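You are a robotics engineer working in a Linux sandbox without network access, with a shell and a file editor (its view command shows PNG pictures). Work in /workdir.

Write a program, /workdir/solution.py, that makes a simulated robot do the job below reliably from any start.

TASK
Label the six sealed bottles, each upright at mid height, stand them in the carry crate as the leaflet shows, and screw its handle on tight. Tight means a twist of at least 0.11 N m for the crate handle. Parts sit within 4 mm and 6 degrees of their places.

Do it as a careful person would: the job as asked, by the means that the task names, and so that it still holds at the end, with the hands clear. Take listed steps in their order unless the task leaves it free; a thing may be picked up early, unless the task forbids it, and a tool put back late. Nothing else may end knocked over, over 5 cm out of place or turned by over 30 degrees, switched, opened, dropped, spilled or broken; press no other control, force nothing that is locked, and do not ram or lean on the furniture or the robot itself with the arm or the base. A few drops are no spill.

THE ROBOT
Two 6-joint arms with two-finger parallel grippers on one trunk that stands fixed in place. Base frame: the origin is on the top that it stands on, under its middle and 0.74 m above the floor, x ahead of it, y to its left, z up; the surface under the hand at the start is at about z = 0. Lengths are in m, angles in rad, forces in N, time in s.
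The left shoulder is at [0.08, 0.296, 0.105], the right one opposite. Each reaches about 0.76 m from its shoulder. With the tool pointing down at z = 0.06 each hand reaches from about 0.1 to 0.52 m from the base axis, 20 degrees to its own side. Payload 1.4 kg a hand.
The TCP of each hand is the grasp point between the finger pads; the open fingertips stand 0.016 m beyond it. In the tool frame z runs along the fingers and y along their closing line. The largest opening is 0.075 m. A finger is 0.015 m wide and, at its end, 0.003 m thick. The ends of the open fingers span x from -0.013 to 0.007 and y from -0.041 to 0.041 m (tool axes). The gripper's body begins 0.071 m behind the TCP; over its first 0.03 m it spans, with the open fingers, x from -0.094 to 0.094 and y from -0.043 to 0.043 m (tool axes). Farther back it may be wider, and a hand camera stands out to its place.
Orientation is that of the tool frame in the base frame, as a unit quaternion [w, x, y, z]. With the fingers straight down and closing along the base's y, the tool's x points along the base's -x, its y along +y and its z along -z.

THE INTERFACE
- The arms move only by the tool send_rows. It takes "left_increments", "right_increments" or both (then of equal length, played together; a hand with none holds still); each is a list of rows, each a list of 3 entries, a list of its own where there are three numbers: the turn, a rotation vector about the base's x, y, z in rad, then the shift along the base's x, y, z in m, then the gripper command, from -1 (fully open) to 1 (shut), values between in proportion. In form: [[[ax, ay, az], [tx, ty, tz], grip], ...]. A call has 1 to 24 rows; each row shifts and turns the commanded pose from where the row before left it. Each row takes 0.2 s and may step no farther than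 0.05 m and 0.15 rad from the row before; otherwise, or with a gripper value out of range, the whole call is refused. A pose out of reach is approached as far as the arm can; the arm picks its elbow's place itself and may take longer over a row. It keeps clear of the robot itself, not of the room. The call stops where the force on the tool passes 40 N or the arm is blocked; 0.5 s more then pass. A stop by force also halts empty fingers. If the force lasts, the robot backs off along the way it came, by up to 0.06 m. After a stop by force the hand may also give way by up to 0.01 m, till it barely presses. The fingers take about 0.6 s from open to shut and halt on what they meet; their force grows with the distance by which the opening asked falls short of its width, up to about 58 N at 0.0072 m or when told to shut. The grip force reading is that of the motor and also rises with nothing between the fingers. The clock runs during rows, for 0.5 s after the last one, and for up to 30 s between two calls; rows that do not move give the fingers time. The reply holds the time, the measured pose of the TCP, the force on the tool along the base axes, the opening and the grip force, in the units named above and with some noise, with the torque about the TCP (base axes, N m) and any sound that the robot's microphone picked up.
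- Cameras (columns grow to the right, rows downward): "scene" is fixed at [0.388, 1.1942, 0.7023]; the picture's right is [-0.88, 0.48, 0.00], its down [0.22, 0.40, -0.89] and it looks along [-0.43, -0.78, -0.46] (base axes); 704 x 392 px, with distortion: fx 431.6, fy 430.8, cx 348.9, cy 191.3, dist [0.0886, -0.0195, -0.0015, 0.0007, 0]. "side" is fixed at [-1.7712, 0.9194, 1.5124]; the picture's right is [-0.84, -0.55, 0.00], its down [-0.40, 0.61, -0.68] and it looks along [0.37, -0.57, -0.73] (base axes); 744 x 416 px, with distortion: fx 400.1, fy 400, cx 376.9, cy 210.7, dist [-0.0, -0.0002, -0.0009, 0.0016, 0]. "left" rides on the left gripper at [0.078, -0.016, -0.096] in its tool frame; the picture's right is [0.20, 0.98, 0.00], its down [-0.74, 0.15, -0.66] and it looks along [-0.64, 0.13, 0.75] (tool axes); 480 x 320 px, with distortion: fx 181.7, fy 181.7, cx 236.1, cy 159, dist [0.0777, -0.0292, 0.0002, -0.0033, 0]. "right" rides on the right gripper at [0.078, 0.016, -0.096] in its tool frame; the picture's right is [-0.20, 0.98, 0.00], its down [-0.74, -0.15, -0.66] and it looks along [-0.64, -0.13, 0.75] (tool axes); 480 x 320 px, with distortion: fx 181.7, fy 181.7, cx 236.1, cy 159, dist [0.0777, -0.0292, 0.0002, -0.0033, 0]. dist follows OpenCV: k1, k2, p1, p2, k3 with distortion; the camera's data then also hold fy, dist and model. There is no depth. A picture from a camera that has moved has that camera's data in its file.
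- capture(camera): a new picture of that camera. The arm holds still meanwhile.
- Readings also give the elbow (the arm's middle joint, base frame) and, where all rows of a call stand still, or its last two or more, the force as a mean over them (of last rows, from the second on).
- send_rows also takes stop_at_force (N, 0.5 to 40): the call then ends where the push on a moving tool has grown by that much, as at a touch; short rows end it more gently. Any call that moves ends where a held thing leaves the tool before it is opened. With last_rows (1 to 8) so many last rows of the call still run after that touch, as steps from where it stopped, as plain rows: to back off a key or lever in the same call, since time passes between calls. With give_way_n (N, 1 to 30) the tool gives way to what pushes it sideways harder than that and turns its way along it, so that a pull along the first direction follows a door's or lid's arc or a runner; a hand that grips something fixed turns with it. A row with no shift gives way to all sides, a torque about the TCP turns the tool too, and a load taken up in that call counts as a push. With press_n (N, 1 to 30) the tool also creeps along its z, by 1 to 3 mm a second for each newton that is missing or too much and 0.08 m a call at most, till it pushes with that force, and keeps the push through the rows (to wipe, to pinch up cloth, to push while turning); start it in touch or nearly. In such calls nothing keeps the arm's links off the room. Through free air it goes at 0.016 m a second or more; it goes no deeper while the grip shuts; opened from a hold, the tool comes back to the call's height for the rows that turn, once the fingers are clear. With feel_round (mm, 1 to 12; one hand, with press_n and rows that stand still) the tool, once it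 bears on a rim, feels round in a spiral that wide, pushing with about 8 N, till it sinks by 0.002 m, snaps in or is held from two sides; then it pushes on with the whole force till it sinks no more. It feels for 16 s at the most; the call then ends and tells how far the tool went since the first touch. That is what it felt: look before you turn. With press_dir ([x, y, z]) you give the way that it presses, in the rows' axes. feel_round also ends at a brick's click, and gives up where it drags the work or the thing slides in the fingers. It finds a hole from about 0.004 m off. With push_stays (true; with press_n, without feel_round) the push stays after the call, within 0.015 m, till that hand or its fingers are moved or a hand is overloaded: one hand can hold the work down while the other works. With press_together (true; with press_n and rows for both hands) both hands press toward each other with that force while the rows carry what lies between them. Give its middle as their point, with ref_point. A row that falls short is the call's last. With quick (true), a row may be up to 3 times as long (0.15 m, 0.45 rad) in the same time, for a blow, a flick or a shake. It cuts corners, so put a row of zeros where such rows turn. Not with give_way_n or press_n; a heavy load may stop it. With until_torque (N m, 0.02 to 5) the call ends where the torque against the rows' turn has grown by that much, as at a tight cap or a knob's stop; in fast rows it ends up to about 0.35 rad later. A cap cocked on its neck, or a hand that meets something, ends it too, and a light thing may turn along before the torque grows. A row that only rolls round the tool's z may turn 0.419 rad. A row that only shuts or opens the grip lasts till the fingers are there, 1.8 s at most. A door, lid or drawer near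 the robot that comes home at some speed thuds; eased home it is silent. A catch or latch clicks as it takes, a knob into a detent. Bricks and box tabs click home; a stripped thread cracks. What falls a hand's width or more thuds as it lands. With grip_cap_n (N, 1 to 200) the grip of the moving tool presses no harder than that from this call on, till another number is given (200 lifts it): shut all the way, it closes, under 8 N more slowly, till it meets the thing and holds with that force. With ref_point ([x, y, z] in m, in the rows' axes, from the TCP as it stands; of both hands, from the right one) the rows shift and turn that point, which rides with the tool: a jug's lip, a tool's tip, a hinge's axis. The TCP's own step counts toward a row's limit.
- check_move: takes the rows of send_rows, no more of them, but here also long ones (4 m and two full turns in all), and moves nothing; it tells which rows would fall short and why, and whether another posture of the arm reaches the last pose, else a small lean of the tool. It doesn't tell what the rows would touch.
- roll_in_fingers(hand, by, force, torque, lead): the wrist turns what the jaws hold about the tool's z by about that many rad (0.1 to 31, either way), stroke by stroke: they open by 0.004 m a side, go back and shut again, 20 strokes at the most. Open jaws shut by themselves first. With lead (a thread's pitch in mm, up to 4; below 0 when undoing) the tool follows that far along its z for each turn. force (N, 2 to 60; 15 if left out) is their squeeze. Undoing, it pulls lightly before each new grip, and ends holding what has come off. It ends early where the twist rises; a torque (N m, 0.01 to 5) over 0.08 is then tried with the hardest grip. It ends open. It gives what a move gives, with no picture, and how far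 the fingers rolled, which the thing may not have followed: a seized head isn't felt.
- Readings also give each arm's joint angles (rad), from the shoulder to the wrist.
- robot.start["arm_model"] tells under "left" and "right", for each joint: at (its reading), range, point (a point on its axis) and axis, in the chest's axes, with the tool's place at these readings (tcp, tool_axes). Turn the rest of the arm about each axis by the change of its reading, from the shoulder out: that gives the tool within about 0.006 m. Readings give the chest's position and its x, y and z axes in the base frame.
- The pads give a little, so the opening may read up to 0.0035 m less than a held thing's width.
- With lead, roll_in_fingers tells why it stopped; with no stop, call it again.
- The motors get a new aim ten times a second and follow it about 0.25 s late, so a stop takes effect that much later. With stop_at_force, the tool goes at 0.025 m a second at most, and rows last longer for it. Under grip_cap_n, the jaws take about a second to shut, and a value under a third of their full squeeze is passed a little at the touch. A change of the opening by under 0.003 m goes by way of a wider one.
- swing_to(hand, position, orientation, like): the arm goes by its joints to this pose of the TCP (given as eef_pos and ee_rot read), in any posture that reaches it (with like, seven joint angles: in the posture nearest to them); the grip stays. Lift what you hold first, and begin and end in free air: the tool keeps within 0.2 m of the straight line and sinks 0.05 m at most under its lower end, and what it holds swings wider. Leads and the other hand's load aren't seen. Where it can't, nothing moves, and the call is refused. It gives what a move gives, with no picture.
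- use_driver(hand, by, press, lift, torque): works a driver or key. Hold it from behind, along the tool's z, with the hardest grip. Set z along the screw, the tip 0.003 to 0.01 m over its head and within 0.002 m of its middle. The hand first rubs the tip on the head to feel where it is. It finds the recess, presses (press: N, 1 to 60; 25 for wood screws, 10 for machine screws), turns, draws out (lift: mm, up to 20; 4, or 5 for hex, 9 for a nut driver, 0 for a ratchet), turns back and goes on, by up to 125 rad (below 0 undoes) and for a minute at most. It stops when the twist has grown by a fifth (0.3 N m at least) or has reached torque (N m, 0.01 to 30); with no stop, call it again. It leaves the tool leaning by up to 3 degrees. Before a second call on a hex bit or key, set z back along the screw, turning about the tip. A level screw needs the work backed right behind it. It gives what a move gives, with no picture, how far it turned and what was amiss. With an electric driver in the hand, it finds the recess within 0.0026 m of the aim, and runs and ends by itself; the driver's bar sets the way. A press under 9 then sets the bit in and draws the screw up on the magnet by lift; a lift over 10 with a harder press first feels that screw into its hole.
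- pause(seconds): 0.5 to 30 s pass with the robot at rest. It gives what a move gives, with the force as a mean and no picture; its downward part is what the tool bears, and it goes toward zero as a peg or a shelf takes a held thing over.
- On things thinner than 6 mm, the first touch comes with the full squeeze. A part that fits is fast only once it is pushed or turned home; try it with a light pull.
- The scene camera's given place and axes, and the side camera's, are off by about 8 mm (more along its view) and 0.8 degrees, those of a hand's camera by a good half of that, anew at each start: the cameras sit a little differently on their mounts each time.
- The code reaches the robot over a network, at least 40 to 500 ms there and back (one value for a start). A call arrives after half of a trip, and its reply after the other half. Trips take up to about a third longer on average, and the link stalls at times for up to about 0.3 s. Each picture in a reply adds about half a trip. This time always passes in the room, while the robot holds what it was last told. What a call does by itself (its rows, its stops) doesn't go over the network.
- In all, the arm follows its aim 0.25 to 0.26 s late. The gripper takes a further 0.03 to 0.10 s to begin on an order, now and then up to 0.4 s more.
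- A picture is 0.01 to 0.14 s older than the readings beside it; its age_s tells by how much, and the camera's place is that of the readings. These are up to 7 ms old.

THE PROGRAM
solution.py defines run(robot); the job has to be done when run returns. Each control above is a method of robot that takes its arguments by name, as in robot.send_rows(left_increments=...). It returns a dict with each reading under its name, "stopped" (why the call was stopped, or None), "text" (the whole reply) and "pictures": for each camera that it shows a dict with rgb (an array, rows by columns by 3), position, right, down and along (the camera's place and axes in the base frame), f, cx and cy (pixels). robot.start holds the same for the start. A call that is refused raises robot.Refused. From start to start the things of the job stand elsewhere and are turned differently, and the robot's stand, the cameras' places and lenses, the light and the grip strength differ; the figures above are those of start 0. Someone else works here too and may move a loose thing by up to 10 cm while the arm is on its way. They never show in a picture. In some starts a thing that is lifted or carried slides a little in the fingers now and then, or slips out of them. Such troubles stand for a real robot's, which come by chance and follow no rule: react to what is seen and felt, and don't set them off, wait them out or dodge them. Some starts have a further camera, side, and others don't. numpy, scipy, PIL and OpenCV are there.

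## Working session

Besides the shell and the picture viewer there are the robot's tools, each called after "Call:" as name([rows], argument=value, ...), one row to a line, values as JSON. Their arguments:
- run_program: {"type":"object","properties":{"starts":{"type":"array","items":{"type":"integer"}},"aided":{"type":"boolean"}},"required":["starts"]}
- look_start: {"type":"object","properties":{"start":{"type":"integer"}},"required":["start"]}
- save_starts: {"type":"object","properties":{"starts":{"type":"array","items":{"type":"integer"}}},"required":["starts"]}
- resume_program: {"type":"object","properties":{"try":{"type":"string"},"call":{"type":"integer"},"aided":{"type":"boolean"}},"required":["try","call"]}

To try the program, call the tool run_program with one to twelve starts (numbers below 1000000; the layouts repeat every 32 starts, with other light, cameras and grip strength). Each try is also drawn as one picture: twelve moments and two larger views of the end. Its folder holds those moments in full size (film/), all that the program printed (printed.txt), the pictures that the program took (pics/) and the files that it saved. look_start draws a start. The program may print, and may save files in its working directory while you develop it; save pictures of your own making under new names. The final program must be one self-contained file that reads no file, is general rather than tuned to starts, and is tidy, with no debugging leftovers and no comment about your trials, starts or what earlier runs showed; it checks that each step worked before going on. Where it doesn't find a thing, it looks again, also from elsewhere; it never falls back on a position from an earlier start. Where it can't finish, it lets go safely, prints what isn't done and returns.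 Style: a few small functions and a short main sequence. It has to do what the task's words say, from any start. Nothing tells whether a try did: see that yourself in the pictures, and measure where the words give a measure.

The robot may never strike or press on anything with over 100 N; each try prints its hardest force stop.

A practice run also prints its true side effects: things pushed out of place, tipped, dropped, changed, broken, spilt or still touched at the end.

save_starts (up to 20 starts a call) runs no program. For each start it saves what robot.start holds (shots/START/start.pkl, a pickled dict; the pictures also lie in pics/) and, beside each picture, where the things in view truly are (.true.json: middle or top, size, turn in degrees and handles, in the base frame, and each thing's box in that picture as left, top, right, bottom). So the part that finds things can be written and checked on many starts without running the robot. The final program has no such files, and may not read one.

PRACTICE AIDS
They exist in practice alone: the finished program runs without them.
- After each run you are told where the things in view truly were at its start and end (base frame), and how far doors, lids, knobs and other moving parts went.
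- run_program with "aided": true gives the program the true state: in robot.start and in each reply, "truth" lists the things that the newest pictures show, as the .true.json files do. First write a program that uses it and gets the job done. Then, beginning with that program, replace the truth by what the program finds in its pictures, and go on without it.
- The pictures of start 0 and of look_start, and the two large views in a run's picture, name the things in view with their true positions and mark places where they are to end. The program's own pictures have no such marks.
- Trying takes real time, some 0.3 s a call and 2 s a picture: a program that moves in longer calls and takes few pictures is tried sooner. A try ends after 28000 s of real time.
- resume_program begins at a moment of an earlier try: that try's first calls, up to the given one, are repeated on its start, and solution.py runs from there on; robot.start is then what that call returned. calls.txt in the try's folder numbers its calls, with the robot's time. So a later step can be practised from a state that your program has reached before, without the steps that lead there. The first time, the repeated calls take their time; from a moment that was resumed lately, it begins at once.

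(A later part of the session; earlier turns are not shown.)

```bash
cd /workdir; cat src/f_*.py src/k_*.py
```

```text
# ------------------------------------------------------------------ survey

OUTLOOKS = ([(a, 0.17, 32, 70) for a in (-65, -40, -10, 20, 50, 80)]
            + [(a, 0.17, 32, 0) for a in (75, 50, 25, -5, -35, -60)]
            + [(a, 0.17, 32, -70) for a in (-65, -35, -5, 25, 50)] + [(a, 0.27, 24, -95) for a in (-30, -60)])

# For each shape: the least share of its edges that must be found, its hue and the least share of that.
LOOKS = {CRADLE: (0.22, "wood", 0.4), CRATE: (0.35, "white", 0), HANDLE: (0.12, "red", 0.25), RACK: (0.15, "dark", 0.08)}


class Table:
    """What the robot knows of the things on the table. A labelled bottle's x axis goes through its label."""

    def __init__(self):
        self.crate = self.rack = self.cradle = self.handle = self.stand = self.bare = self.bench = None
        self.bottles, self.slots, self.mounted, self.stalls = [], list(SLOTS), False, 0

    @property
    def tight(self):
        """Two strokes in a row on the handle have stalled."""
        return self.stalls >= 2

    def things(self, *without):
        things = [t for t in [self.crate, self.rack, self.cradle, self.handle, self.stand] + self.bottles
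                  if t is not None and t not in without]
        return things + [Thing(LABEL, self.rack.pose @ slot) for slot in self.slots if self.rack in things]

    def cell_of(self, bottle):
        misses = [np.linalg.norm((self.crate.pose @ cell)[:2, 3] - bottle.middle[:2]) for cell in CELLS]
        return int(np.argmin(misses)) if bottle.upright and min(misses) < 0.025 else None

    def loose(self):
        return [b for b in self.bottles if self.cell_of(b) is None]

    def crated(self):
        """The bottles in the crate, each with its cell."""
        return {b: CELLS[self.cell_of(b)] for b in self.bottles if self.cell_of(b) is not None}

    def bare_round(self, points):
        """How far the table's top reaches round points without an end or a leaflet."""
        return sample(self.bare, (points[..., :2] - GRID[0, 0]) / CELL)

    def cradled(self, bottle):
        return not bottle.upright and np.linalg.norm((bottle.middle - self.cradle.point(0.02))[:2]) < 0.035


def park_right_arm(robot):
    arm = Arm(robot, "right")
    arm.rise(0.24)
    arm.follow([arm.joints(shift(0, -2 * BASE[1]) @ tool_pose(polar(-30 * DEG, 0.22, 0.32), -30 * DEG, 42 * DEG))])


def look_round(arm, things, skew):
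    """Pictures of the whole table from above the bottles."""
    views = []
    for angle, radius, pitch, roll in OUTLOOKS:
        angle = (angle + skew) * DEG
        arm.travel(arm.eased(tool_pose(polar(angle, radius, 0.24), angle, pitch * DEG, roll * DEG)), things)
        if not views:
            arm.open(OPEN)
        views.append(arm.look())
    return views


def past_foot(view, poses, steps):
    """For poses of the handle, points some mm from its foot, on the side where its shaft ends in a picture."""
    feet, axes = poses[..., None, :3, 3], poses[..., None, :3, 2]
    return feet + MM * np.array(steps)[:, None] * unit(np.cross(axes, np.cross(view.eye - feet, axes)))


def best_pose(views, thing, parts, poses, odds, others):
    """The number of the pose that some pictures support best; the colours of a bottle or a handle count as well."""
    support = sum(edge_support(view, parts, poses, others) for view in views) / len(views)
    if thing.shape is BOTTLE:
        support += 0.15 * (1 + bottle_evidence(views, [view.clear for view in views], thing.colour, poses))
    if thing.shape is HANDLE:
        at = views[0].project(past_foot(views[0], poses, (0, 4, 9, 12)))
        support += 0.04 * (sample(views[0].clear, at) * sample(views[0].hues["red"], at)) @ [0.3, 0.3, -1, -1]
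    return np.argmax(support * odds)


def lengthwise_error(view, pose):
    """How far a lying bottle is off along its axis; the top edge of its filling shows this best."""
    eye = apply(inv(pose), view.eye)
    spins, heights = np.meshgrid(heading(eye) + np.arange(-35, 36, 5) * DEG, FILLED + np.arange(-12, 12.1, 0.25) * MM)
    points = apply(pose, np.dstack([0.0235 * np.cos(spins), 0.0235 * np.sin(spins), heights]))
    blue = np.log(sample(view.smooth, view.project(points))[..., 2] + 10)
    rise = np.median(blue[6:] - blue[:-6], 1)
    return heights[3 + rise.argmax(), 0] - FILLED if rise.max() > 0.25 and 0.035 < eye[2] < FILLED else 0.0


def fit_thing(views, thing, others, parts=None):
    """The small move that brings a thing onto its images, and the share of its edges that are there.

    One close view takes the thing's distance from its height; two give both.
    """
    parts, start = parts or [(thing.shape, np.eye(4))], np.zeros(6)
    if len(views) <= 2:
        moves = lattice((-20, 20, 2), (-20, 20, 2), (-12, 12, 3))
        poses = np.tile(thing.pose, (len(moves), 1, 1))
        poses[:, :3, 3] += moves * MM
        start[:3] = MM * moves[best_pose(views, thing, parts, poses, 1 - ((moves / [63, 63, 35]) ** 2).sum(1), others)]
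    spin = 1e-5 if thing.shape is BOTTLE and thing.upright else 0.08
    pose, hits = fit_edges(views, parts, lambda x: about(thing.middle, twist(x)) @ thing.pose, start,
                           [0.01, 0.01, 0.005 if len(views) == 2 else 0.0015, 0.008, 0.008, spin], (4, 3, 2, 2, 1.5, 1.5), others)
    if thing.shape is BOTTLE and not thing.upright and len(views) == 1:
        pose = pose @ shift(z=lengthwise_error(views[0], pose))
    return pose @ inv(thing.pose), hits


def level_part(move, point):
    """The part of a move that keeps a thing flat on the table."""
    return about(point, on_table(*(apply(move, point) - point)[:2], heading(move[:3, 0])))


def find_thing(top, shape, guesses, before, others, contents=(), height=0.0):
    """Fit a shape at each guessed pose; the best one counts. What was seen from close by is sought near its place."""
    known = before is not None and before.confirmed
    poses = [pose @ shift(z=height) for pose in guesses(top, before.place if known else None)]
    if before is not None and shape is CRATE:
        poses = [pose if pose[:3, 0] @ before.pose[:3, 0] > 0 else pose @ turn(2, np.pi) for pose in poses]
    rated = []
    for k, pose in enumerate([before.pose] + poses if known else poses):
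        thing = Thing(shape, pose)
        move, hits = fit_thing(top.views, thing, others, [(shape, np.eye(4)), *contents])
        thing.pose, thing.confirmed = level_part(move, thing.middle) @ pose, known
        rated.append((hits * (1.2 if k == 0 else 1), thing))
    return max(rated, key=lambda pair: pair[0])[1]


def find_label(views, bottle, others, move=np.eye(4)):
    """Turn a bottle's x axis to its label. Gives the label's height on it, or None if none is in view."""
    spins, heights = np.meshgrid(np.arange(0, 360, 2) * DEG, np.arange(25, 126) * MM)
    outward = np.c_[np.cos(spins).ravel(), np.sin(spins).ravel(), np.zeros(spins.size)]
    points = apply(move @ bottle.pose, 0.0252 * outward + np.outer(heights, [0, 0, 1]))
    outward, total, count = outward @ (move @ bottle.pose)[:3, :3].T, 0.0, 0.3
    for view in views:
        _, saturation, value = cv2.cvtColor(sample(view.smooth, view.project(points))[None], cv2.COLOR_RGB2HSV)[0].T
        seen = view.shows(points, others) * np.clip(5 * (unit(view.eye - points) * outward).sum(1) - 1, 0, 1)
        total, count = total + seen * np.clip(np.minimum((0.2 - saturation) / 0.08, (value - 50) / 30), -1, 1), count + seen
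    unrolled = np.tile((total / count).reshape(spins.shape).astype(np.float32), 3)
    paper, margin = (cv2.blur(unrolled, size)[:, 180:360] for size in ((49, 41), (59, 51)))
    score = paper - 0.75 * margin
    best = np.clip(score - 0.96 * score.max(), 0, None)
    if score.max() < 0.25:
        return None
    bottle.pose, bottle.spin_known = bottle.pose @ turn(2, np.angle((best * np.exp(1j * spins)).sum())), True
    return (best * heights).sum() / best.sum()


def find_bar(views, handle):
    """Turn a standing handle to where its bar is reddest."""
    bar = patch((-26, 26), (-4, 4)) + [0, 0, BAR]
    handle.pose = max((handle.pose @ turn(2, yaw) for yaw in HALF_TURN),
                      key=lambda pose: sum(share(view, "red", apply(pose, bar)) for view in views))


def recognise(bottles, before):
    """Carry over what was known of the bottles to those seen now, nearest pairs first."""
    pairs = sorted(((np.linalg.norm(new.middle - old.middle), i, j) for i, new in enumerate(bottles)
                    for j, old in enumerate(before) if new.colour == old.colour))
    while pairs:
        distance, i, j = pairs[0]
        new, old = bottles[i], before[j]
        new.labelled = old.labelled
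        if old.spin_known and distance < 0.015 and new.pose[:3, 2] @ old.pose[:3, 2] > 0.9:
            new.pose, new.spin_known = shift(*(new.middle - old.middle)[:2]) @ old.pose, True
        pairs = [p for p in pairs if p[1] != i and p[2] != j]


def find_all(views, table):
    """Find everything in the views. Bottles that were in the crate stay there, wherever it is."""
    top, cells = Overhead(views), table.crated()
    table.crate = find_thing(top, CRATE, crate_guesses, table.crate, [], [(BOTTLE, cell) for cell in cells.values()])
    for bottle, cell in cells.items():
        bottle.pose = table.crate.pose @ cell
    loose = find_bottles(top, list(cells))
    if len(loose) + len(cells) < 6:
        raise Setback("a bottle is out of sight")
    recognise(loose, [b for b in table.bottles if b not in cells])
    table.bottles = bottles = loose + list(cells)
    table.cradle = find_thing(top, CRADLE, cradle_guesses, table.cradle, bottles)
    table.rack = find_thing(top, RACK, rack_guesses, table.rack, bottles)
    if table.rack.pose[0, 0] > 0:
        table.rack.pose = table.rack.pose @ turn(2, np.pi)
    white = [top.hue("white", 0.045, (-8, 8), (-8, 8))[np.unravel_index(
        np.linalg.norm(GRID - (table.rack.pose @ slot)[:2, 3], axis=2).argmin(), GRID.shape[:2])] for slot in SLOTS]
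    table.slots = [SLOTS[k] for k in np.argsort(white)[sum(b.labelled for b in bottles):]]
    if table.mounted:
        table.handle = Thing(HANDLE, shift(*table.crate.place[:2], table.handle.place[2]))
        find_bar(views, table.handle)
    else:
        table.handle = find_thing(top, HANDLE, handle_guesses, table.handle, bottles, height=0.01)
        table.stand = Thing(STAND, on_table(*table.handle.place[:2]))
    for bottle in loose:
        if not bottle.upright:
            bottle.pose[2, 3] = 0.043 if table.cradled(bottle) else 0.025
        move, _ = fit_thing(views, bottle, table.things(bottle))
        bottle.pose = level_part(move, bottle.middle) @ bottle.pose
        if bottle.labelled:
            find_label(views, bottle, table.things(bottle))
    bare = top.level(0.0)["table"] > 0.2
    for bottle in bottles:
        bare |= bottle.distance(np.dstack([GRID, np.full(bare.shape, 0.025)])) < 0.02
    table.bare = cv2.distanceTransform(cv2.medianBlur(bare.astype(np.uint8), 5), cv2.DIST_L2, 5) * CELL


def survey(arm, table, skew):
    """Look at the whole table and find everything anew."""
    views = look_round(arm, table.things(), skew)
    arm.gain = white_balance(views)
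    arm.offsets, arm.mount = calibrate(views)
    arm.base = base_error(arm.offsets)
    find_all(views, table)


def in_hand(arm, view):
    """What the hand holds, in the base frame."""
    return [] if arm.load is None else [Thing(arm.load.shape, view.tool @ arm.load.pose)]


def is_there(view, thing, pose, hits, others):
    """Whether the share of edges found, and the colours at a pose, are those of a thing."""
    core = apply(pose, thing.shape.bulk[0].core())
    if thing.shape is BOTTLE:
        mask = unhidden(view, [o for o in others if o.shape is BOTTLE and o.hides(core, view.eye).any()])
        return hits > 0.2 and bottle_evidence([view], [mask], thing.colour, pose[None])[0] > 0
    least_hits, hue, least_share = LOOKS[thing.shape]
    return hits > least_hits and share(view, hue, core, others) >= least_share and share(view, "table", core, others) < 0.2


def locate(arm, view, thing, others, parts=None, more=()):
    """Find a thing near its place in a close picture, or more. Gives the move that brings planned poses along."""
    others = others + in_hand(arm, view)
    move, hits = fit_thing([view, *more], thing, others, parts)
    if not is_there(view, thing, move @ thing.pose, hits, others):
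        raise Setback("a thing is not where it was")
    thing.pose, thing.confirmed = level_part(move, thing.middle) @ thing.pose, True
    return move


def check_load(arm, view, swing=15):
    """Measure how the held thing sits in the fingers; it may have slid, or swung by some degrees about their closing line.

    Gives the move, in tool axes, that makes up for it.
    """
    load, before = arm.load, arm.load.pose
    shape, start, spans = load.shape, np.zeros(6), (8, 5, 3, 2, 1.5)
    if shape is BOTTLE:
        facing_eye = turn(2, heading(apply(inv(view.tool @ before), view.eye)))
        shape = Shape(shape.solids, shape.bulk, [carried(facing_eye, CLOSE_EDGES)], shape.soft)
    parts = [(shape, np.eye(4))]
    if shape is not LABEL:
        slips = lattice((-12, 14, 2), (-6, 24, 2), (-swing, swing, 1.5))
        moves = np.insert(slips, [1, 2, 3], 0, 1) * [MM, 0, MM, 0, DEG, 0]
        poses = view.tool @ np.array([twist(move) for move in moves]) @ before
        start = moves[best_pose([view], load.thing, parts, poses, 1 - ((slips / [40, 70, 2.7 * swing]) ** 2).sum(1), [])]
        spans = spans[2:]
    pose, _ = fit_edges([view], parts, lambda x: view.tool @ twist(start + x) @ before, np.zeros(6),
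                        [0.002, 0.0005, 0.0015, 0.008, 0.04, 1e-5], spans)
    load.pose = inv(view.tool) @ pose
    return before @ inv(load.pose)
# -------------------------------------------------------------------- main

def put_back(arm, table):
    """Return what the hand holds to where it was taken from."""
    load = arm.load
    if load.shape is HANDLE and abs(grip_pitch(load.first) - grip_pitch(load.pose)) > 7 * DEG:
        pivot_handle(arm, table, grip_pitch(load.first))
    view = go_to(arm, table, load.way[-1], None, load.thing)
    (check_handle if load.shape is HANDLE else check_load)(arm, view, 15)
    *down, home = (arm.eased(T @ load.first @ inv(load.pose)) for T in load.way[::-1])
    arm.glide(*down, step=0.008)
    if load.shape is not HANDLE:
        arm.settle(down[-1])
        arm.glide(shift(z=-0.002) @ home, step=0.004)
    elif not peck(arm, shift(z=0.004) @ down[-1], PECKS[:19], np.inf):
        raise Setback("the handle does not go back into its stand")
    arm.open(load.gap)


def back_off(arm):
    clear = arm.eased(shift(z=0.045) @ arm.target)
    if arm.reaches(clear):
        arm.glide(clear, step=0.008)


def let_go(arm, table):
    """After a setback: set down what the hand still holds, open it and draw it back."""
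    load = arm.load
    if load is not None and abs(arm.gap - load.width) < 0.005:
        back_off(arm)
        if load.shape is BOTTLE and not load.thing.upright and load.width < 0.04:
            stand_down(arm, table, load.thing)
        else:
            put_back(arm, table)
    else:
        arm.open(min(arm.gap + 0.012, OPEN))
    back_off(arm)


def attempt(action, *arguments):
    """Tells whether an action went through."""
    try:
        action(*arguments)
        return True
    except Setback as trouble:
        print(f"setback: {trouble}")
        return False


def work(arm, table, skew, budget):
    survey(arm, table, skew)
    for _ in budget:
        if not (labelling_step(arm, table) or crating_step(arm, table) or handle_step(arm, table)):
            return


def report(table):
    missing = {"bottles to label": 6 - sum(b.labelled for b in table.bottles), "bottles to crate": 6 - len(table.crated()),
               "handle to screw tight": int(not table.tight)}
    print("not done: " + ", ".join(f"{n} {what}" for what, n in missing.items() if n) if any(missing.values()) else "done")


def run(robot):
    park_right_arm(robot)
    arm, table = Arm(robot, "left"), Table()
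    arm.rise(0.24)
    budget = iter(range(100))
    for skew in (0, 6, -6, 3, -3, 9, -9, 0):
        if attempt(work, arm, table, skew, budget):
            break
        if not attempt(let_go, arm, table):
            attempt(let_go, arm, table)
    attempt(arm.travel, fk(HIGHWAY + [-60 * DEG, 0, 0, 0, 0, 0]), table.things())
    report(table)
```

```bash
cd /workdir; cat src/g_*.py src/h_*.py
```

```text
# ----------------------------------------------------------------- bottles

WIDE, BODY_GAP, LOOSE, CAP_GAP = 0.066, 0.0485, 0.046, 0.032
FIRM, LIGHT = 60, 10
HANG = 11 * DEG
LEVEL_PITCHES = np.array([5, -5, 15, -12, 25]) * DEG
ASIDE = np.array([0, 20, -20, 40, -40, 60, -60, 80, -80, 100, -100]) * DEG


def as_load(thing, grip, pose=None):
    """A thing as the tool will hold it: its pose in tool axes."""
    return Plan(thing=thing, shape=thing.shape, pose=inv(grip) @ (thing.pose if pose is None else pose))


def pick_plan(arm, bottle, grip, pitch=None):
    """The way to a standing bottle's cap and up with it; backward, it sets a bottle down."""
    ready, lifted, load = arm.eased(grip @ shift(z=-0.045)), arm.eased(shift(z=0.02) @ grip), as_load(bottle, grip)
    return Plan(act=pick_up, bottle=bottle, ready=ready, grip=grip, lifted=lifted, load=load, pitch=pitch,
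                legs=[([ready, grip], WIDE, None), ([lifted], CAP_GAP, load)])


def pick_plans(arm, bottle, pitches, turns=ASIDE):
    cap = bottle.point(z=CAP_HEIGHT)
    return (pick_plan(arm, bottle, tool_pose(cap, bearing(cap) + aside, pitch * DEG), pitch)
            for pitch in pitches for aside in turns)


def go_to(arm, table, pose, gap=None, *without):
    """Travel to a pose and take a picture there. The fingers take their opening on the way."""
    if gap is not None:
        arm.jaws, arm.gap = 1 - 2 * gap / OPEN, max(gap, arm.gap)
    arm.travel(pose, table.things(*without))
    return arm.look()


def pick_up(arm, table, plan):
    bottle = plan.bottle
    view = go_to(arm, table, plan.ready, WIDE)
    move = locate(arm, view, bottle, table.things(bottle))
    arm.settle(move @ plan.grip)
    arm.take(plan.load, CAP_GAP, FIRM, [arm.eased(move @ plan.lifted)])


def raise_plan(arm, bottle, way, first, last):
    """Lift a lying bottle by its cap, so that it swings down between the fingers.

    The hand faces the way the cap points (1) or against it (-1); its pitch goes from first to last.
    In the second case it grips higher, or the bottle's shoulder would catch on the fingertips.
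    """
    yaw, height = heading(bottle.pose[:3, 2]), CAP_HEIGHT + 0.003 * (way < 0)
    cap, facing_yaw = bottle.point(z=height), yaw if way > 0 else yaw + np.pi
    grip = tool_pose(cap + [0, 0, 0.001], facing_yaw, first)
    arc = (apply(shift(*bottle.place) @ turn(2, yaw) @ turn(1, angle * DEG), [0, 0, height]) for angle in (78, 66, 54, 42, 38, 38))
    path = [arm.eased(tool_pose(point + [0, 0, up], facing_yaw, pitch))
            for point, up, pitch in zip(arc, (0.005,) * 4 + (0.02, 0.04), np.linspace(first, last, 6))]
    hanging = about(cap, turn(2, yaw) @ turn(1, HANG - np.pi / 2) @ turn(2, -yaw)) @ bottle.pose
    load = as_load(bottle, tool_pose(cap, facing_yaw, last), hanging)
    ready = arm.eased(shift(z=0.055) @ grip)
    return Plan(act=raise_up, bottle=bottle, ready=ready, grip=grip, path=path, load=load,
                legs=[([ready, grip], LOOSE + 0.008, None), (path, CAP_GAP, None), (path[-1:], CAP_GAP, load)])


def raise_plans(arm, bottle, ways=SIGNS):
    pitches = {1: [(10, 5), (10, 10), (0, 5), (20, 15), (0, -2), (25, 25), (-10, -5)], -1: [(22, 26), (32, 32), (15, 20)]}
    return (raise_plan(arm, bottle, way, first * DEG, last * DEG) for way in ways for first, last in pitches[way])


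def raise_up(arm, table, plan):
    bottle = plan.bottle
    view = go_to(arm, table, plan.ready, LOOSE + 0.008)
    move = locate(arm, view, bottle, table.things(bottle, table.cradle))
    arm.settle(move @ plan.grip)
    arm.take(plan.load, CAP_GAP, LIGHT, [arm.eased(level_part(move, bottle.middle) @ T) for T in plan.path], 0.01)
    arm.squeeze(FIRM)
    check_load(arm, arm.look(), 33)


def lying_in(cradle):
    return Thing(BOTTLE, cradle.pose @ shift(-0.063, 0, 0.043) @ turn(1, np.pi / 2))


def body_grip(bottle, way, pitch, height=0.062):
    return tool_pose(bottle.point(z=height) + [0, 0, 0.002], heading(way * bottle.pose[:3, 2]), pitch)


def carry_plan(arm, bottle, goal, way, pitch):
    """Take a lying bottle round its body and lay it down level, where the goal lies."""
    grip, place = body_grip(bottle, way, pitch), body_grip(goal, way, pitch, 0.066)
    ready, hover, load = arm.eased(shift(z=0.06) @ grip), arm.eased(shift(z=0.05) @ place), as_load(bottle, grip)
    return Plan(act=carry_level, bottle=bottle, goal=goal, ready=ready, grip=grip, hover=hover, place=place, load=load,
                legs=[([ready, grip], OPEN, None), ([ready, hover], BODY_GAP, load), ([place], 0.064, None)])


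def carry_level(arm, table, plan):
    bottle, move = plan.bottle, np.eye(4)
    view = go_to(arm, table, plan.ready, OPEN)
    seen = locate(arm, view, bottle, table.things(bottle))
    arm.settle(seen @ plan.grip)
    arm.take(plan.load, BODY_GAP, 35, [seen @ shift(z=0.012) @ plan.grip, seen @ plan.ready])
    view = go_to(arm, table, plan.hover, None, bottle)
    if table.cradled(plan.goal):
        move = locate(arm, view, table.cradle, table.things(bottle, table.cradle))
    arm.settle(move @ shift(z=0.012) @ plan.place, 0.002)
    arm.glide(move @ shift(z=-0.005) @ plan.place, step=0.004)
    bottle.pose, bottle.spin_known = level_part(move, plan.goal.middle) @ plan.goal.pose, False
    arm.open(0.064)
    arm.glide(move @ plan.hover, step=0.012)


def turning_plans(arm, table, bottle, avoid):
    """Ways to lay a lying bottle on a free spot, turned so that it can be raised from there."""
    spots, others = free_spots(arm, table, bottle, avoid)[:40], table.things(bottle)
    for way, pitch in product(SIGNS, LEVEL_PITCHES):
        if room_for(arm, carry_plan(arm, bottle, bottle, way, pitch).legs, others) > 0.001:
            for spot, aside in product(spots, (0, 45, -45, 90, -90)):
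                goal = Thing(BOTTLE, lying_at(spot, bearing(spot) + aside * DEG))
                if min(table.bare_round(goal.point(z=z)) for z in (0.02, 0.14)) > 0.04:
                    plan = carry_plan(arm, bottle, goal, way, pitch)
                    plan.legs += [([plan.place], BODY_GAP, plan.load)] + next(raise_plans(arm, goal)).legs
                    yield plan


def free_spots(arm, table, bottle, avoid):
    """Places where a bottle can stand, the roomy ones out of the hand's way first."""
    spots = np.array([polar(angle, radius, 0) for radius in np.arange(0.18, 0.47, 0.02)
                      for angle in np.arange(-80 * DEG, 110 * DEG, 0.02 / radius)])
    room = np.min([np.minimum(t.distance(spots + [0, 0, 0.005]), t.distance(spots + [0, 0, 0.03]))
                   for t in table.things(bottle) + [TRUNK, PEDESTAL]], 0) - 0.025
    way = np.ones(len(spots))
    for poses, gap, load in avoid:
        for ball in all_balls(arm, poses, gap, load):
            if ball[2] - ball[3] < 0.17:
                way = np.minimum(way, np.linalg.norm(spots[:, :2] - ball[:2], axis=1) - ball[3] - 0.025)
    radius = np.linalg.norm(spots[:, :2] - BASE, axis=1)
    cost = (3 * np.maximum(0.04 - room, 0) + 3 * np.maximum(0.04 - way, 0) + np.maximum(abs(radius - 0.25) - 0.04, 0)
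            + np.maximum(0.17 - np.linalg.norm(spots - table.crate.place, axis=1), 0) + 0.1 * np.minimum(room, 0.1))
    fits = (room > 0.018) & (way > 0.012) & (table.bare_round(spots) > 0.055)
    return spots[fits][np.argsort(cost[fits])]


def all_balls(arm, poses, gap, load):
    """The balls (x, y, z, radius) that cover arm and hand at some poses."""
    frames = arm.frames([arm.joints(T) for T in poses])
    return np.vstack([np.c_[apply(T, balls[:, :3]), balls[:, 3]]
                      for balls, link in zip(ARM_BALLS + [hand_balls(gap, load)], frames) for T in link])


def stand_plans(arm, table, bottle, avoid):
    """Ways to stand the held bottle on the table, turned so that it can be taken straight to the crate."""
    upright = inv(arm.load.pose)
    spots = free_spots(arm, table, bottle, avoid)
    for patient in (True, False):
        for spot in spots[:60] if patient else spots:
            def plan_for(aside):
                stood = Thing(BOTTLE, on_table(*spot[:2], bearing(spot) + aside - facing(upright)), bottle.colour)
                if bottle.spin_known:
                    regrip = wrap(grip_yaw(table, stood) - bearing(spot))
                    return max(abs(aside), abs(regrip)), stood, regrip
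                return abs(aside - (ASIDE.max() if bottle.labelled else 0)), stood, 0.0

            for _, stood, regrip in sorted(map(plan_for, ASIDE), key=lambda p: p[0])[:3 if patient else None]:
                plan = pick_plan(arm, stood, stood.pose @ upright)
                if patient:
                    plan.legs += next(pick_plans(arm, stood, [CRATE_PITCH], [np.clip(regrip, -1.6, 1.6)])).legs
                yield plan


def stand_down(arm, table, bottle, avoid=()):
    """Stand the held bottle on a free spot, out of the way of the legs to avoid."""
    others = table.things(bottle)
    plan = choose(arm, stand_plans(arm, table, bottle, avoid), others)
    if plan is None:
        raise Setback("no room to stand a bottle")
    check_load(arm, go_to(arm, table, plan.lifted, None, bottle))
    grip = arm.eased(plan.bottle.pose @ inv(arm.load.pose), plan.bottle.place, 8 * DEG)
    arm.settle(arm.eased(shift(z=0.008) @ grip), 0.003)
    arm.glide(shift(z=-0.005) @ grip, step=0.004)
    bottle.pose = plan.bottle.pose
    arm.open(WIDE)
    arm.glide(plan.ready, step=0.012)
    view = arm.look()
    move = locate(arm, view, bottle, others)
    if bottle.labelled:
        find_label([view], bottle, others, move @ inv(level_part(move, plan.bottle.middle)))
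        if not bottle.spin_known:
            raise Setback("a label is out of sight")


def set_down_if_slid(arm, table, view):
    """Measure the held bottle. If too little of its cap is left between the fingers, stand it down and tell so."""
    check_load(arm, view)
    slid = inv(arm.load.pose)[2, 3] > CAP_HEIGHT + 0.009
    if slid:
        stand_down(arm, table, arm.load.thing)
    return slid


def fetch_plans(arm, table, bottle, ways=SIGNS):
    """All ways to take a bottle from where it is."""
    if bottle.upright:
        yield from pick_plans(arm, bottle, (20, 30, 40, 48, 55))
        return
    if not any(map(table.cradled, table.bottles)):
        yield from (carry_plan(arm, bottle, lying_in(table.cradle), *grip) for grip in product(SIGNS, LEVEL_PITCHES))
    yield from raise_plans(arm, bottle, ways)


def move_bottle(arm, table, bottles, avoid=()):
    """Put one of some bottles somewhere else. Tells whether one could be got at."""
    for bottle in bottles:
        others = table.things(bottle)
        plan = choose(arm, fetch_plans(arm, table, bottle, [1]), others, 0.001)
        if not (plan or bottle.upright):
            plan = choose(arm, turning_plans(arm, table, bottle, avoid), others) or choose(arm, raise_plans(arm, bottle), others, 0.001)
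        if plan:
            plan.act(arm, table, plan)
            if arm.load:
                stand_down(arm, table, bottle, avoid)
            return True
    return False


def clear_round(arm, table, bottle, avoid=()):
    """Move a bottle that is in the way of the hand that comes for another one. Tells whether it did."""
    loose = [b for b in table.loose() if b is not bottle]
    plan = choose(arm, fetch_plans(arm, table, bottle), table.things(bottle, *loose), -0.008)
    in_way = [b for b in loose if room_for(arm, plan.legs, [b]) < AMPLE] if plan else []
    return bool(in_way) and move_bottle(arm, table, in_way, plan.legs + list(avoid))


def plan_with_room(arm, table, plans, without, avoid=()):
    """Choose a plan. If loose bottles are in the way of all good ones, move one aside instead and give None."""
    loose = [b for b in table.loose() if b not in without]
    fixed, plans = table.things(*without, *loose), list(plans)
    best = choose(arm, plans, fixed, -0.008)
    if best is None:
        raise Setback("a place is out of reach")
    plan = choose(arm, (p for p in plans if room_for(arm, p.legs, loose) > 0.008), fixed, best.room - 0.004)
    in_way = [b for b in loose if room_for(arm, best.legs, [b]) < AMPLE]
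    return plan or (None if move_bottle(arm, table, in_way, best.legs + list(avoid)) else best)
# ------------------------------------------------------------------ labels

LABEL_GAP = 0.0368


def lay_plan(arm, cradle, load, lean, sway, last):
    """Rest the held bottle's bottom on the cradle's end stop, then let its cap turn in the fingers as it sinks."""
    pivot, yaw = cradle.point(-0.063, 0, 0.035), heading(cradle.pose[:3, 0])
    first, cap = grip_pitch(load.pose) - lean, apply(load.pose, [0, 0, CAP_HEIGHT])

    def pose(t):
        bottom = cradle.pose @ shift(-0.063, 0, 0.031) @ turn(1, lean + t * (np.pi / 2 - lean)) @ shift(0.003 * t - 0.011)
        T = tool_pose(apply(bottom, [0, 0, CAP_HEIGHT]), yaw, first + t * (last - first)) @ shift(*-cap)
        return arm.eased(T, pivot, sway)

    touch, *path = map(pose, np.arange(7) / 6)
    hover, clear = arm.eased(shift(z=0.022) @ touch, most=14 * DEG), shift(z=0.06) @ path[-1]
    return Plan(angles=(lean, sway, last), hover=hover, touch=touch, path=path, clear=clear,
                legs=[([hover, touch], CAP_GAP, load), (path, CAP_GAP, None), ([path[-1], clear], LOOSE, None)])


def lay_plans(arm, cradle, load):
    return (lay_plan(arm, cradle, load, lean * DEG, sway * DEG, last * DEG)
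            for sway, lean, last in product((0, 8, 16, 24), (28, 35, 21, 42), (10, 20, 0)))


def lay_in_cradle(arm, table, bottle, plan):
    view = go_to(arm, table, plan.hover, None, bottle)
    if set_down_if_slid(arm, table, view):
        return
    plan = lay_plan(arm, table.cradle, arm.load, *plan.angles)
    move = locate(arm, view, table.cradle, table.things(bottle, table.cradle))
    arm.settle(arm.eased(move @ shift(z=0.014) @ plan.touch), 0.002)
    arm.glide(move @ plan.touch, step=0.004)
    arm.squeeze(12)
    arm.glide(*(move @ T for T in plan.path), step=0.008)
    bottle.pose = lying_in(table.cradle).pose
    arm.open(LOOSE)
    arm.glide(move @ plan.clear)


def label_grip(crown, pitch):
    """The tool's pose for the label whose crown is at a pose; the fingertips hold its two edges."""
    return crown @ tool_pose([0, 0, -0.008], np.pi / 2, pitch) @ shift(z=-0.009)


def label_plan(arm, table, bottle, slot, pitch):
    """From a place on the rack to the middle of the bottle in the cradle, with the label's top toward the cap."""
    grip = label_grip(table.rack.pose @ slot, pitch)
    crown = on_table(*bottle.point(z=LABEL_HEIGHT)[:2], heading(bottle.pose[:3, 2]) - np.pi / 2) @ shift(z=0.0682)
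    drop, press = shift(z=0.0105) @ label_grip(crown, pitch), shift(z=0.0135) @ label_grip(crown, min(pitch, 5 * DEG))
    near, ready = arm.eased(shift(z=0.02) @ grip), arm.eased(shift(z=0.045) @ grip)
    hover, over = shift(z=0.035) @ drop, shift(z=0.035) @ press
    look = shift(*0.075 * bottle.pose[:3, 2]) @ over
    return Plan(slot=slot, ready=ready, near=near, grip=grip, look=look, drop=drop, over=over, press=press,
                legs=[([ready, near, grip], 0.049, None), ([look, hover, drop], LOOSE, None), ([over, press], 0.015, None)])


def label_plans(arm, table, bottle):
    slots = sorted(table.slots, key=lambda slot: reach(apply(table.rack.pose, slot[:3, 3])))
    return (label_plan(arm, table, bottle, slot, pitch * DEG) for slot in slots for pitch in (5, -3, 13, 21, -10, 29, 37))


def take_label(arm, table, plan):
    view = go_to(arm, table, plan.ready, 0.049)
    parts = [(LABEL, plan.slot), (RACK, np.eye(4))] + [(LABEL, slot) for slot in table.slots if slot is not plan.slot]
    label = Thing(LABEL, table.rack.pose @ plan.slot)
    move = locate(arm, view, table.rack, table.things(table.rack), parts)
    arm.settle(move @ plan.near)
    arm.creep(move @ plan.grip)
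    arm.take(as_load(label, plan.grip), LABEL_GAP, 5, [move @ plan.near, move @ plan.ready])
    table.slots = [slot for slot in table.slots if slot is not plan.slot]


def stick_label(arm, table, bottle, plan):
    """Set the label on the bottle, press it down with the fingertips and check where it sits."""
    others = table.things(bottle, table.cradle)
    view = go_to(arm, table, plan.look)
    slip = check_load(arm, view)
    move = locate(arm, view, bottle, others)
    drop = move @ plan.drop @ slip
    arm.settle(shift(z=0.012) @ drop, 0.0008)
    arm.creep(drop)
    arm.open(0.045)
    bottle.labelled = True
    arm.glide(move @ plan.over, step=0.01)
    arm.open(0.015)
    arm.settle(move @ shift(z=0.012) @ plan.press, 0.002)
    arm.glide(move @ shift(z=-0.016) @ plan.press, step=0.004)
    arm.glide(move @ plan.over, step=0.01)
    arm.open(WIDE)
    view, before = arm.look(), bottle.middle
    move = locate(arm, view, bottle, others)
    height = find_label([view], bottle, others, move @ inv(level_part(move, before)))
    if height is None:
        raise Setback("the label is not on the bottle")
    print(f"label stuck {1000 * height:.0f} mm above the bottom")


def laying_grips(arm, cradle):
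    """The pitches of a cap grip from which a bottle can be laid in the cradle, each with some ways to do so."""
    loads = {pitch: as_load(Thing(BOTTLE, np.eye(4)), tool_pose([0, 0, CAP_HEIGHT], 0, pitch * DEG))
             for pitch in (30, 37, 44, 23)}
    lays = {pitch: list(islice((p for p in lay_plans(arm, cradle, load) if room_for(arm, p.legs, []) > 0), 12))
            for pitch, load in loads.items()}
    return {pitch: plans for pitch, plans in lays.items() if plans}


def bench_legs(arm, table, grips):
    """What the hand sweeps over the cradle and the rack while it labels a bottle."""
    lying, bare = lying_in(table.cradle), table.things(table.cradle, table.rack, *table.bottles)
    plans = [choose(arm, plans, bare, -1) for plans in (sum(grips.values(), []), raise_plans(arm, lying))]
    plans += [choose(arm, (p for p in label_plans(arm, table, lying) if p.slot is slot), bare) for slot in table.slots]
    return [leg for plan in plans if plan for leg in plan.legs]


def cradle_next(arm, table, bare, grips, bench):
    """Lay one of the bare bottles in the cradle; those that lie, or stand in the way, go first."""
    bare = sorted(bare, key=lambda b: (b.upright, min(room_for(arm, bench, [b]), AMPLE), reach(b.middle)))
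    for bottle in bare:
        if not bottle.upright and (move_bottle(arm, table, [bottle], bench) or clear_round(arm, table, bottle, bench)):
            return
        pick = bottle.upright and choose(arm, pick_plans(arm, bottle, grips), table.things(bottle))
        if pick:
            lay = plan_with_room(arm, table, grips[pick.pitch], [bottle, table.cradle], bench)
            if lay:
                pick_up(arm, table, pick)
                lay_in_cradle(arm, table, bottle, lay)
            return
    if not move_bottle(arm, table, bare, bench) and not any(clear_round(arm, table, b, bench) for b in bare):
        raise Setback("no bare bottle can be got at")


def labelling_step(arm, table):
    """Do the next piece of the labelling. Tells whether there was one."""
    bottle = next((b for b in table.bottles if table.cradled(b)), None)
    bare = [b for b in table.bottles if not b.labelled]
    if bottle is None and not bare:
        return False
    if bottle is None or table.bench is None:
        grips = laying_grips(arm, table.cradle)
        table.bench = bench_legs(arm, table, grips)
    bench = table.bench if bare else []
    if bottle is None:
        cradle_next(arm, table, bare, grips, bench)
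    elif bottle.labelled:
        plan = plan_with_room(arm, table, raise_plans(arm, bottle), [bottle, table.cradle], bench)
        if plan:
            raise_up(arm, table, plan)
            stand_down(arm, table, bottle, bench)
    else:
        plan = plan_with_room(arm, table, label_plans(arm, table, bottle), [bottle, table.cradle, table.rack], bench)
        if plan:
            take_label(arm, table, plan)
            stick_label(arm, table, bottle, plan)
    return True
```

```bash
cd /workdir; cat src/i_*.py src/j_*.py
```

```text
# ------------------------------------------------------------------- crate

CRATE_PITCH = 15
# A bottle's way into a cell: its bottom's shift toward the side it leans to and its height (mm), its lean (degrees).
ENTRY = [(-5, 74, 15), (-5, 54, 15), (-5, 45, 15), (-5, 39, 15), (4, 35, 15), (3, 27, 8), (1, 17, 4), (0, 8, 2), (0, 0, 0)]
# How far (mm) the hand may trail each of the later ones before the bottle counts as stuck.
TRAIL = (7, 7, 7.5, 11, 13, 13, 11)
RETRIES = np.array([[0, 0], [0, 4], [0, -4], [-7, 0], [7, 0], [-5, 6], [-5, -6], [5, 6], [5, -6]]) * MM


def row_of(table, colour):
    """The numbers of the cells for a colour. Amber takes the row toward the robot, unless a row is begun."""
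    begun = [(table.cell_of(b) < 3) == (b.colour == "amber") for b in table.bottles if table.cell_of(b) is not None]
    amber_first = begun[0] if begun else table.crate.pose[0, 1] < 0
    return range(3) if amber_first == (colour == "amber") else range(3, 6)


def grip_yaw(table, bottle):
    """From where to grip a standing bottle so that its label looks outward when the hand faces the crate."""
    cell = table.crate.pose @ CELLS[row_of(table, bottle.colour)[1]]
    return bearing(cell[:3, 3]) + heading(bottle.pose[:3, 0]) - heading(cell[:3, 0])


def way_in(arm, cell, side, load):
    """The tool's poses for the ENTRY into a cell; the low edge of the leaning bottom finds the opening."""
    frame = shift(*cell[:3, 3]) @ turn(2, side)
    upright = inv(frame) @ cell @ inv(load.pose)
    return [arm.eased(frame @ shift(s * MM, 0, z * MM) @ turn(1, lean * DEG) @ upright,
                      apply(frame, [0, 0, max(z * MM, 0.03)]), 4 * DEG) for s, z, lean in ENTRY]


def entry_plan(arm, cell, pitch, aside, side):
    """Bring a bottle to a cell from a side; its grip has a pitch and is turned aside from facing the cell."""
    cap = apply(cell, [0, 0, CAP_HEIGHT])
    load = as_load(Thing(BOTTLE, cell), tool_pose(cap, bearing(cap) + aside, pitch))
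    path = way_in(arm, cell, side, load)
    look = arm.eased(shift(0.07 * np.cos(side), 0.07 * np.sin(side)) @ path[0])
    clear = arm.eased(path[-1] @ shift(z=-0.045))
    return Plan(cell=cell, side=side, look=look, load=load,
                legs=[([look], CAP_GAP, load), (path[::2], CAP_GAP, None), ([path[-1], clear], 0.042, None)])


def open_sides(table, cell):
    """The directions in which no crated bottle stands beside a cell, those toward the arm first."""
    gaps = np.array([b.place - cell[:3, 3] for b in table.crated()] + [[1, 1, 0]])[:, :2]
    for side in bearing(cell[:3, 3]) + np.pi + ASIDE * 1.25:
        lane = np.outer(np.arange(0, 0.1, 0.01), [np.cos(side), np.sin(side)])
        if np.linalg.norm(gaps[:, None] - lane, axis=2).min() > 0.054:
            yield side


def crate_plans(arm, table, bottles, number):
    """Ways to take one of some standing bottles to a cell with its label outward."""
    cell, fixed = table.crate.pose @ CELLS[number], table.things(table.crate, *table.loose())
    for pitch, aside in product((CRATE_PITCH, 19, 24), ASIDE[:7] * 0.75):
        entries = (entry_plan(arm, cell, pitch * DEG, aside, side) for side in open_sides(table, cell))
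        for entry in islice((e for e in entries if room_for(arm, e.legs, fixed) > 0.005), 2):
            for bottle in bottles:
                pick = pick_plan(arm, bottle, bottle.pose @ inv(entry.load.pose))
                if arm.reaches(pick.ready, pick.grip, pick.lifted):
                    yield Plan(pick=pick, entry=entry, number=number, legs=pick.legs + entry.legs)


def lower_in(arm, path):
    """Go down a way in with a light shiver. If the bottle sticks, go back up and tell so."""
    for k, trail in enumerate(TRAIL, 1):
        poses = straight(path[k - 1], path[k], 0.002)
        arm.play([arm.joints(T) + 0.3 * SHIVER * (-1) ** n for n, T in enumerate(poses)] + [arm.joints(path[k])])
        if arm.pose[2, 3] - path[k][2, 3] > trail * MM:
            arm.glide(*path[k - 1::-1], step=0.006)
            return False
    return True


def put_in_crate(arm, table, plan):
    bottle, entry = plan.pick.bottle, plan.entry
    for attempt, offset in enumerate(RETRIES):
        if attempt % 3 == 0:
            if attempt:
                arm.glide(entry.look, step=0.01)
            view = arm.look() if attempt else go_to(arm, table, entry.look, None, bottle)
            if set_down_if_slid(arm, table, view):
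                return
            cell = table.crate.pose @ CELLS[plan.number]
            cell = locate_crate(arm, view, table) @ cell
        path = way_in(arm, shift(*apply(turn(2, entry.side), [*offset, 0])) @ cell, entry.side, arm.load)
        arm.glide(path[0], step=0.01)
        arm.settle(path[1], 0.001)
        if lower_in(arm, path[1:]):
            break
    else:
        arm.glide(path[0], entry.look, step=0.01)
        raise Setback("the bottle does not go into its cell")
    arm.glide(shift(z=-0.003) @ path[-1], step=0.004)
    bottle.pose = table.crate.pose @ CELLS[plan.number]
    arm.open(0.042)
    arm.glide(arm.eased(path[-1] @ shift(z=-0.045)), step=0.01)


def locate_crate(arm, view, table):
    """Locate the crate together with the bottles in it."""
    crated = table.crated()
    others = table.things(table.crate, arm.load.thing, *crated)
    move = locate(arm, view, table.crate, others, [(CRATE, np.eye(4))] + [(BOTTLE, cell) for cell in crated.values()])
    for bottle, cell in crated.items():
        bottle.pose = table.crate.pose @ cell
    return move


def crating_step(arm, table):
    """Do the next piece of filling the crate, far cells first. Tells whether there was one."""
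    taken = [table.cell_of(b) for b in table.bottles]
    empty = [n for n in range(6) if n not in taken]
    if not empty:
        return False
    number = max(empty, key=lambda n: reach((table.crate.pose @ CELLS[n])[:3, 3]))
    bottles = [b for b in table.loose() if number in row_of(table, b.colour)]
    bottles.sort(key=lambda b: np.linalg.norm(b.middle - table.crate.place))
    blocked = []
    for plan in crate_plans(arm, table, [b for b in bottles if b.upright and b.spin_known], number):
        if room_for(arm, plan.pick.legs, table.things(*table.loose())) > 0.002:
            plan.in_way = [b for b in table.loose() if b is not plan.pick.bottle and room_for(arm, plan.legs, [b]) < 0.007]
            if not plan.in_way:
                pick_up(arm, table, plan.pick)
                put_in_crate(arm, table, plan)
                return True
            blocked.append(plan)
    plan = min(blocked, key=lambda p: len(p.in_way), default=Plan(in_way=[], legs=[]))
    if not move_bottle(arm, table, plan.in_way + bottles, plan.legs):
        raise Setback("no bottle can be got at")
    return True
# ------------------------------------------------------------------ handle

ENGAGED, PRELOAD = 0.052, 0.012
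FORK, STROKE, SLACK = 0.028, 100 * DEG, 20 * DEG
TWIST, PRY, SAG = 0.2, 6.0, 0.0025
PECKS = np.array(sorted(([3.2 * i + 1.6 * j, 2.8 * j, 0] for i in range(-5, 6) for j in range(-3, 4)),
                        key=lambda offset: np.hypot(offset[0], 1.2 * offset[1]))) * MM


def way_to_stud(arm, crate, load, yaw):
    """The tool's poses that lower the held handle's foot toward the stud; high up the handle may lean."""
    feet = [crate.point(z=height) for height in (0.18, 0.155, 0.13, 0.11, 0.09, 0.07)]
    return [arm.eased(shift(*foot) @ turn(2, yaw) @ inv(load.pose), foot, max(2 * DEG, 4 * (foot[2] - 0.08))) for foot in feet]


def draw_plan(arm, handle, quarter, slack, pitch):
    """Grip the bar across or by its ends, with the middle of the pads, and draw the handle from its stand."""
    bar, (gap, width) = handle.point(z=BAR), ((0.045, 0.015), (OPEN, 0.058))[quarter % 2]
    turned = about(bar, turn(2, slack)) @ handle.pose
    yaw = heading(turned[:3, 0]) + quarter * np.pi / 2
    grip = tool_pose(apply(on_table(*bar[:2], yaw), [-0.01 * np.sin(pitch), 0, bar[2]]), yaw, pitch)
    ready, drawn = arm.eased(shift(z=0.03) @ grip @ shift(z=-0.02)), shift(z=0.034) @ grip
    lifted, load = arm.eased(shift(z=0.02) @ drawn), as_load(handle, grip, turned)
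    aside = about(polar(0, 0, 0), turn(2, -0.075 / reach(bar))) @ ready
    return Plan(aside=aside, ready=ready, grip=grip, drawn=drawn, lifted=lifted, load=load, gap=gap, width=width,
                legs=[([aside, ready, grip], gap, None), ([drawn], width, None), ([lifted], width, load)])


def draw_plans(arm, handle):
    quarters = sorted(range(4), key=lambda q: abs(wrap(heading(handle.pose[:3, 0]) + q * np.pi / 2 - bearing(handle.place))))
    for slack, pitch, quarter in product((0, 15, -15), (24, 30, 37, 44, 52, 60), quarters[:2]):
        yield draw_plan(arm, handle, quarter, slack * DEG, pitch * DEG)


def take_handle(arm, table, plan):
    """The bar is seen almost level, so it takes two views to find its distance."""
    handle, views = table.handle, []
    go_to(arm, table, plan.aside, plan.gap)
    for pose in (plan.aside, plan.ready):
        arm.settle(pose, tries=1)
        views.append(arm.look())
    move = locate(arm, views[1], handle, table.things(handle), more=views[:1])
    arm.settle(arm.eased(move @ plan.ready), tries=1)
    arm.settle(move @ plan.grip)
    arm.take(plan.load, plan.width, FIRM, [move @ plan.drawn, arm.eased(move @ plan.lifted)], 0.004)


def grip_pitch(pose):
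    """How far the fingers point forward of a thing's axis, given its pose in tool axes."""
    return np.arctan2(-pose[0, 2], -pose[2, 2])


def pivot_plan(arm, spot, wanted):
    """With the handle's foot on a spot, the hand swings round the bar till the handle has the wanted pose in it."""
    held = inv(arm.load.pose)
    standing = on_table(*spot[:2], bearing(spot) - facing(held))
    path = [standing @ held, *straight(standing @ held, standing @ inv(wanted), 0.004)]
    hover, clear = (arm.eased(shift(z=0.025) @ T) for T in (path[0], path[-1]))
    return Plan(hover=hover, path=path, clear=clear, legs=[([hover, *path[::4], clear], arm.gap, None)])


def pivot_handle(arm, table, pitch):
    """Let the held handle turn in the fingers till their grip has a pitch."""
    wanted, others = turn(1, pitch - grip_pitch(arm.load.pose)) @ arm.load.pose, table.things(table.handle)
    plan = choose(arm, (pivot_plan(arm, spot, wanted) for spot in free_spots(arm, table, table.handle, [])), others)
    if plan is None:
        raise Setback("no room to take the handle anew")
    arm.travel(plan.hover, others)
    touching = shift(z=0.012 - sink(arm, shift(z=0.012) @ plan.path[0], 0.028))
    arm.glide(shift(z=-PRELOAD) @ touching @ plan.path[0], step=0.004)
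    arm.squeeze(4)
    arm.glide(*(shift(z=-PRELOAD) @ touching @ T for T in plan.path), shift(z=0.004) @ touching @ plan.path[-1], step=0.003)
    arm.squeeze(FIRM)
    arm.load.pose = wanted
    arm.glide(plan.clear, step=0.006)


def check_handle(arm, view, swing):
    """Measure the held handle. Tells whether its foot is in view; without it, a swing cannot be told."""
    before = arm.load.pose
    check_load(arm, view, swing)
    beyond = past_foot(view, view.tool @ arm.load.pose, np.arange(8.5, 13, 0.5))
    seen = view.shows(beyond).sum() >= 3 and share(view, "red", beyond) < 0.2
    if not seen:
        arm.load.pose = before
    return seen


def make_handy(arm, table):
    """A far handle has to be gripped at a steep pitch, which hides its foot from the camera."""
    over_stud = table.crate.point(z=0.072 + BAR)
    pitch = np.arccos(-arm.eased(tool_pose(over_stud, bearing(over_stud), 20 * DEG))[2, 2])
    for _ in range(4 if grip_pitch(arm.load.pose) > 33 * DEG else 0):
        pivot_handle(arm, table, pitch)
        if not check_handle(arm, arm.look(), 21):
            arm.load.pose = turn(1, 10 * DEG) @ arm.load.pose
        elif grip_pitch(arm.load.pose) > pitch - 2.5 * DEG:
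            return


def stud_plan(arm, crate, side):
    """Look at the crate from a side, then lower the held handle between the rows."""
    yaw, back = bearing(crate.place) - facing(inv(arm.load.pose)), bearing(crate.place) + side
    path = way_to_stud(arm, crate, arm.load, yaw)
    look = arm.eased(shift(-0.135 * np.cos(back), -0.135 * np.sin(back), 0.01) @ path[-1])
    return Plan(look=look, yaw=yaw, legs=[([look, path[0]], arm.gap, arm.load), (path, arm.gap, None)])


def sink(arm, hover, depth):
    """Lower the tool gently from a pose. Tells how far it really got."""
    arm.play([arm.joints(shift(z=-t * depth) @ hover) + 0.15 * SHIVER * (-1) ** k
              for k, t in enumerate(np.minimum(np.arange(1, 11) / 7, 1))] + [arm.joints(shift(z=-depth) @ hover)])
    return hover[2, 3] - arm.pose[2, 3]


def peck(arm, hover, offsets, deepest):
    """Lower the held handle here and there, till its foot goes in, but not too deep. Tells whether it did."""
    for offset in offsets:
        top = shift(*offset) @ hover
        arm.settle(top, 0.001, 2)
        depth = sink(arm, top, 0.017)
        if depth > 0.0115:
            depth = sink(arm, shift(z=-0.017) @ top, 0.013) + 0.017
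            if depth < deepest:
                arm.glide(shift(z=-depth) @ top, step=0.004)
                return True
        arm.glide(top, step=0.008)
    return False


def feel_for_stud(arm, table, plan, offsets):
    """The handle's foot sinks a little on the stud, more when it slips over it, most on the bridge beside it."""
    handle, crate = table.handle, table.crate
    view = go_to(arm, table, plan.look, None, handle)
    check_handle(arm, view, 15)
    path = way_to_stud(arm, crate, arm.load, plan.yaw)
    move = shift(*SAG * unit(crate.place - [*BASE, 0])) @ locate_crate(arm, view, table)
    path = [arm.eased(move @ T) for T in path]
    along = crate.pose[:3, 0] * np.sign(crate.pose[:3, 0] @ path[-1][:3, 2])
    beside = [arm.eased(shift(*-0.028 * along) @ T) for T in path]
    arm.travel(beside[0], table.things(handle))
    arm.glide(*beside[1:], step=0.008)
    arm.settle(beside[-1], 0.002)
    bridge = sink(arm, beside[-1], 0.033)
    arm.glide(beside[-1], step=0.008)
    found = peck(arm, shift(z=0.023 - bridge) @ path[-1], apply(turn(2, heading(along)), offsets), 0.0216)
    if not found:
        arm.glide(*beside[::-1], step=0.008)
    return found


def mount_handle(arm, table):
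    plan = choose(arm, (stud_plan(arm, table.crate, side * DEG) for side in (0, 25, -25, 50, -50)), table.things(table.handle), -0.004)
    if plan is None:
        raise Setback("the stud is out of reach")
    if not any(feel_for_stud(arm, table, plan, PECKS[:count] + [x * MM, y * MM, 0])
               for count, x, y in ((19, 0, 0), (19, 1.6, 0.9), (31, 1.6, -0.9))):
        raise Setback("the handle does not go onto its stud")
    table.handle.pose = on_table(*table.crate.place[:2], heading((arm.pose @ arm.load.pose)[:3, 0])) @ shift(z=ENGAGED)
    table.mounted = True
    arm.open(arm.load.gap)
    arm.glide(arm.eased(shift(z=0.045) @ arm.target), step=0.008)


def stroke_plan(arm, handle, pitch):
    """The half-open fingers straddle the bar and turn it clockwise, like a fork."""
    bar = handle.point(z=BAR + 0.001)
    across = wrap(2 * (bearing(bar) - heading(handle.pose[:3, 0]) + 30 * DEG)) / 2 - 30 * DEG
    first = max(np.arctan2(np.sin(across) * np.cos(pitch), np.cos(across)), -STROKE)
    poses = [tool_pose(bar, bearing(bar), pitch, roll) for roll in np.linspace(first, STROKE, 5)]
    over = [arm.eased(shift(z=0.045) @ T) for T in (poses[0], poses[-1])]
    return Plan(pitch=pitch, first=first, entry=poses[0], over=over[0], legs=[(poses + over, 0.045, None)])


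def turn_bar(arm, entry, angle):
    """Roll the hand slowly by an angle. Tells whether it stalled: the twist rose, or the bar pries the fingers apart."""
    for part in np.array_split(np.arange(0.02, angle, 0.02), int(angle / 0.48) + 1):
        stopped = arm.play([arm.joints(entry @ turn(2, roll)) for roll in part], until_torque=TWIST)
        if stopped or arm.grip_force > PRY:
            return not stopped or "torque" in stopped
    return False


def tighten(arm, table):
    """One stroke on the handle."""
    handle = table.handle
    plan = choose(arm, (stroke_plan(arm, handle, pitch * DEG) for pitch in (18, 22, 27, 32, 38)), table.things(handle), -0.004)
    if plan is None:
        raise Setback("the handle is out of reach")
    view = go_to(arm, table, plan.over, 0.045)
    if not handle.confirmed:
        find_bar([view], handle)
    move = locate(arm, view, handle, table.bottles)
    plan = stroke_plan(arm, handle, plan.pitch)
    arm.glide(plan.over)
    entry = shift(z=apply(move, handle.middle)[2] - handle.middle[2]) @ plan.entry
    arm.settle(entry, 0.002)
    arm.open(FORK)
    table.stalls = table.stalls + 1 if turn_bar(arm, entry, STROKE - plan.first) else 0
    handle.pose[:3, :3] = turn(2, heading(np.cross(arm.pose[:3, 1], [0, 0, 1])) + SLACK)[:3, :3]
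    arm.open(0.045)
    arm.glide(arm.eased(shift(z=0.045) @ arm.target), step=0.015)


def handle_step(arm, table):
    """Do the next piece of screwing on the handle. Tells whether there was one."""
    if table.tight:
        return False
    if not table.mounted:
        plan = choose(arm, draw_plans(arm, table.handle), table.things(table.handle), 0.001)
        if plan is None:
            raise Setback("the handle cannot be got at")
        take_handle(arm, table, plan)
        make_handy(arm, table)
        mount_handle(arm, table)
    else:
        tighten(arm, table)
    return True
```

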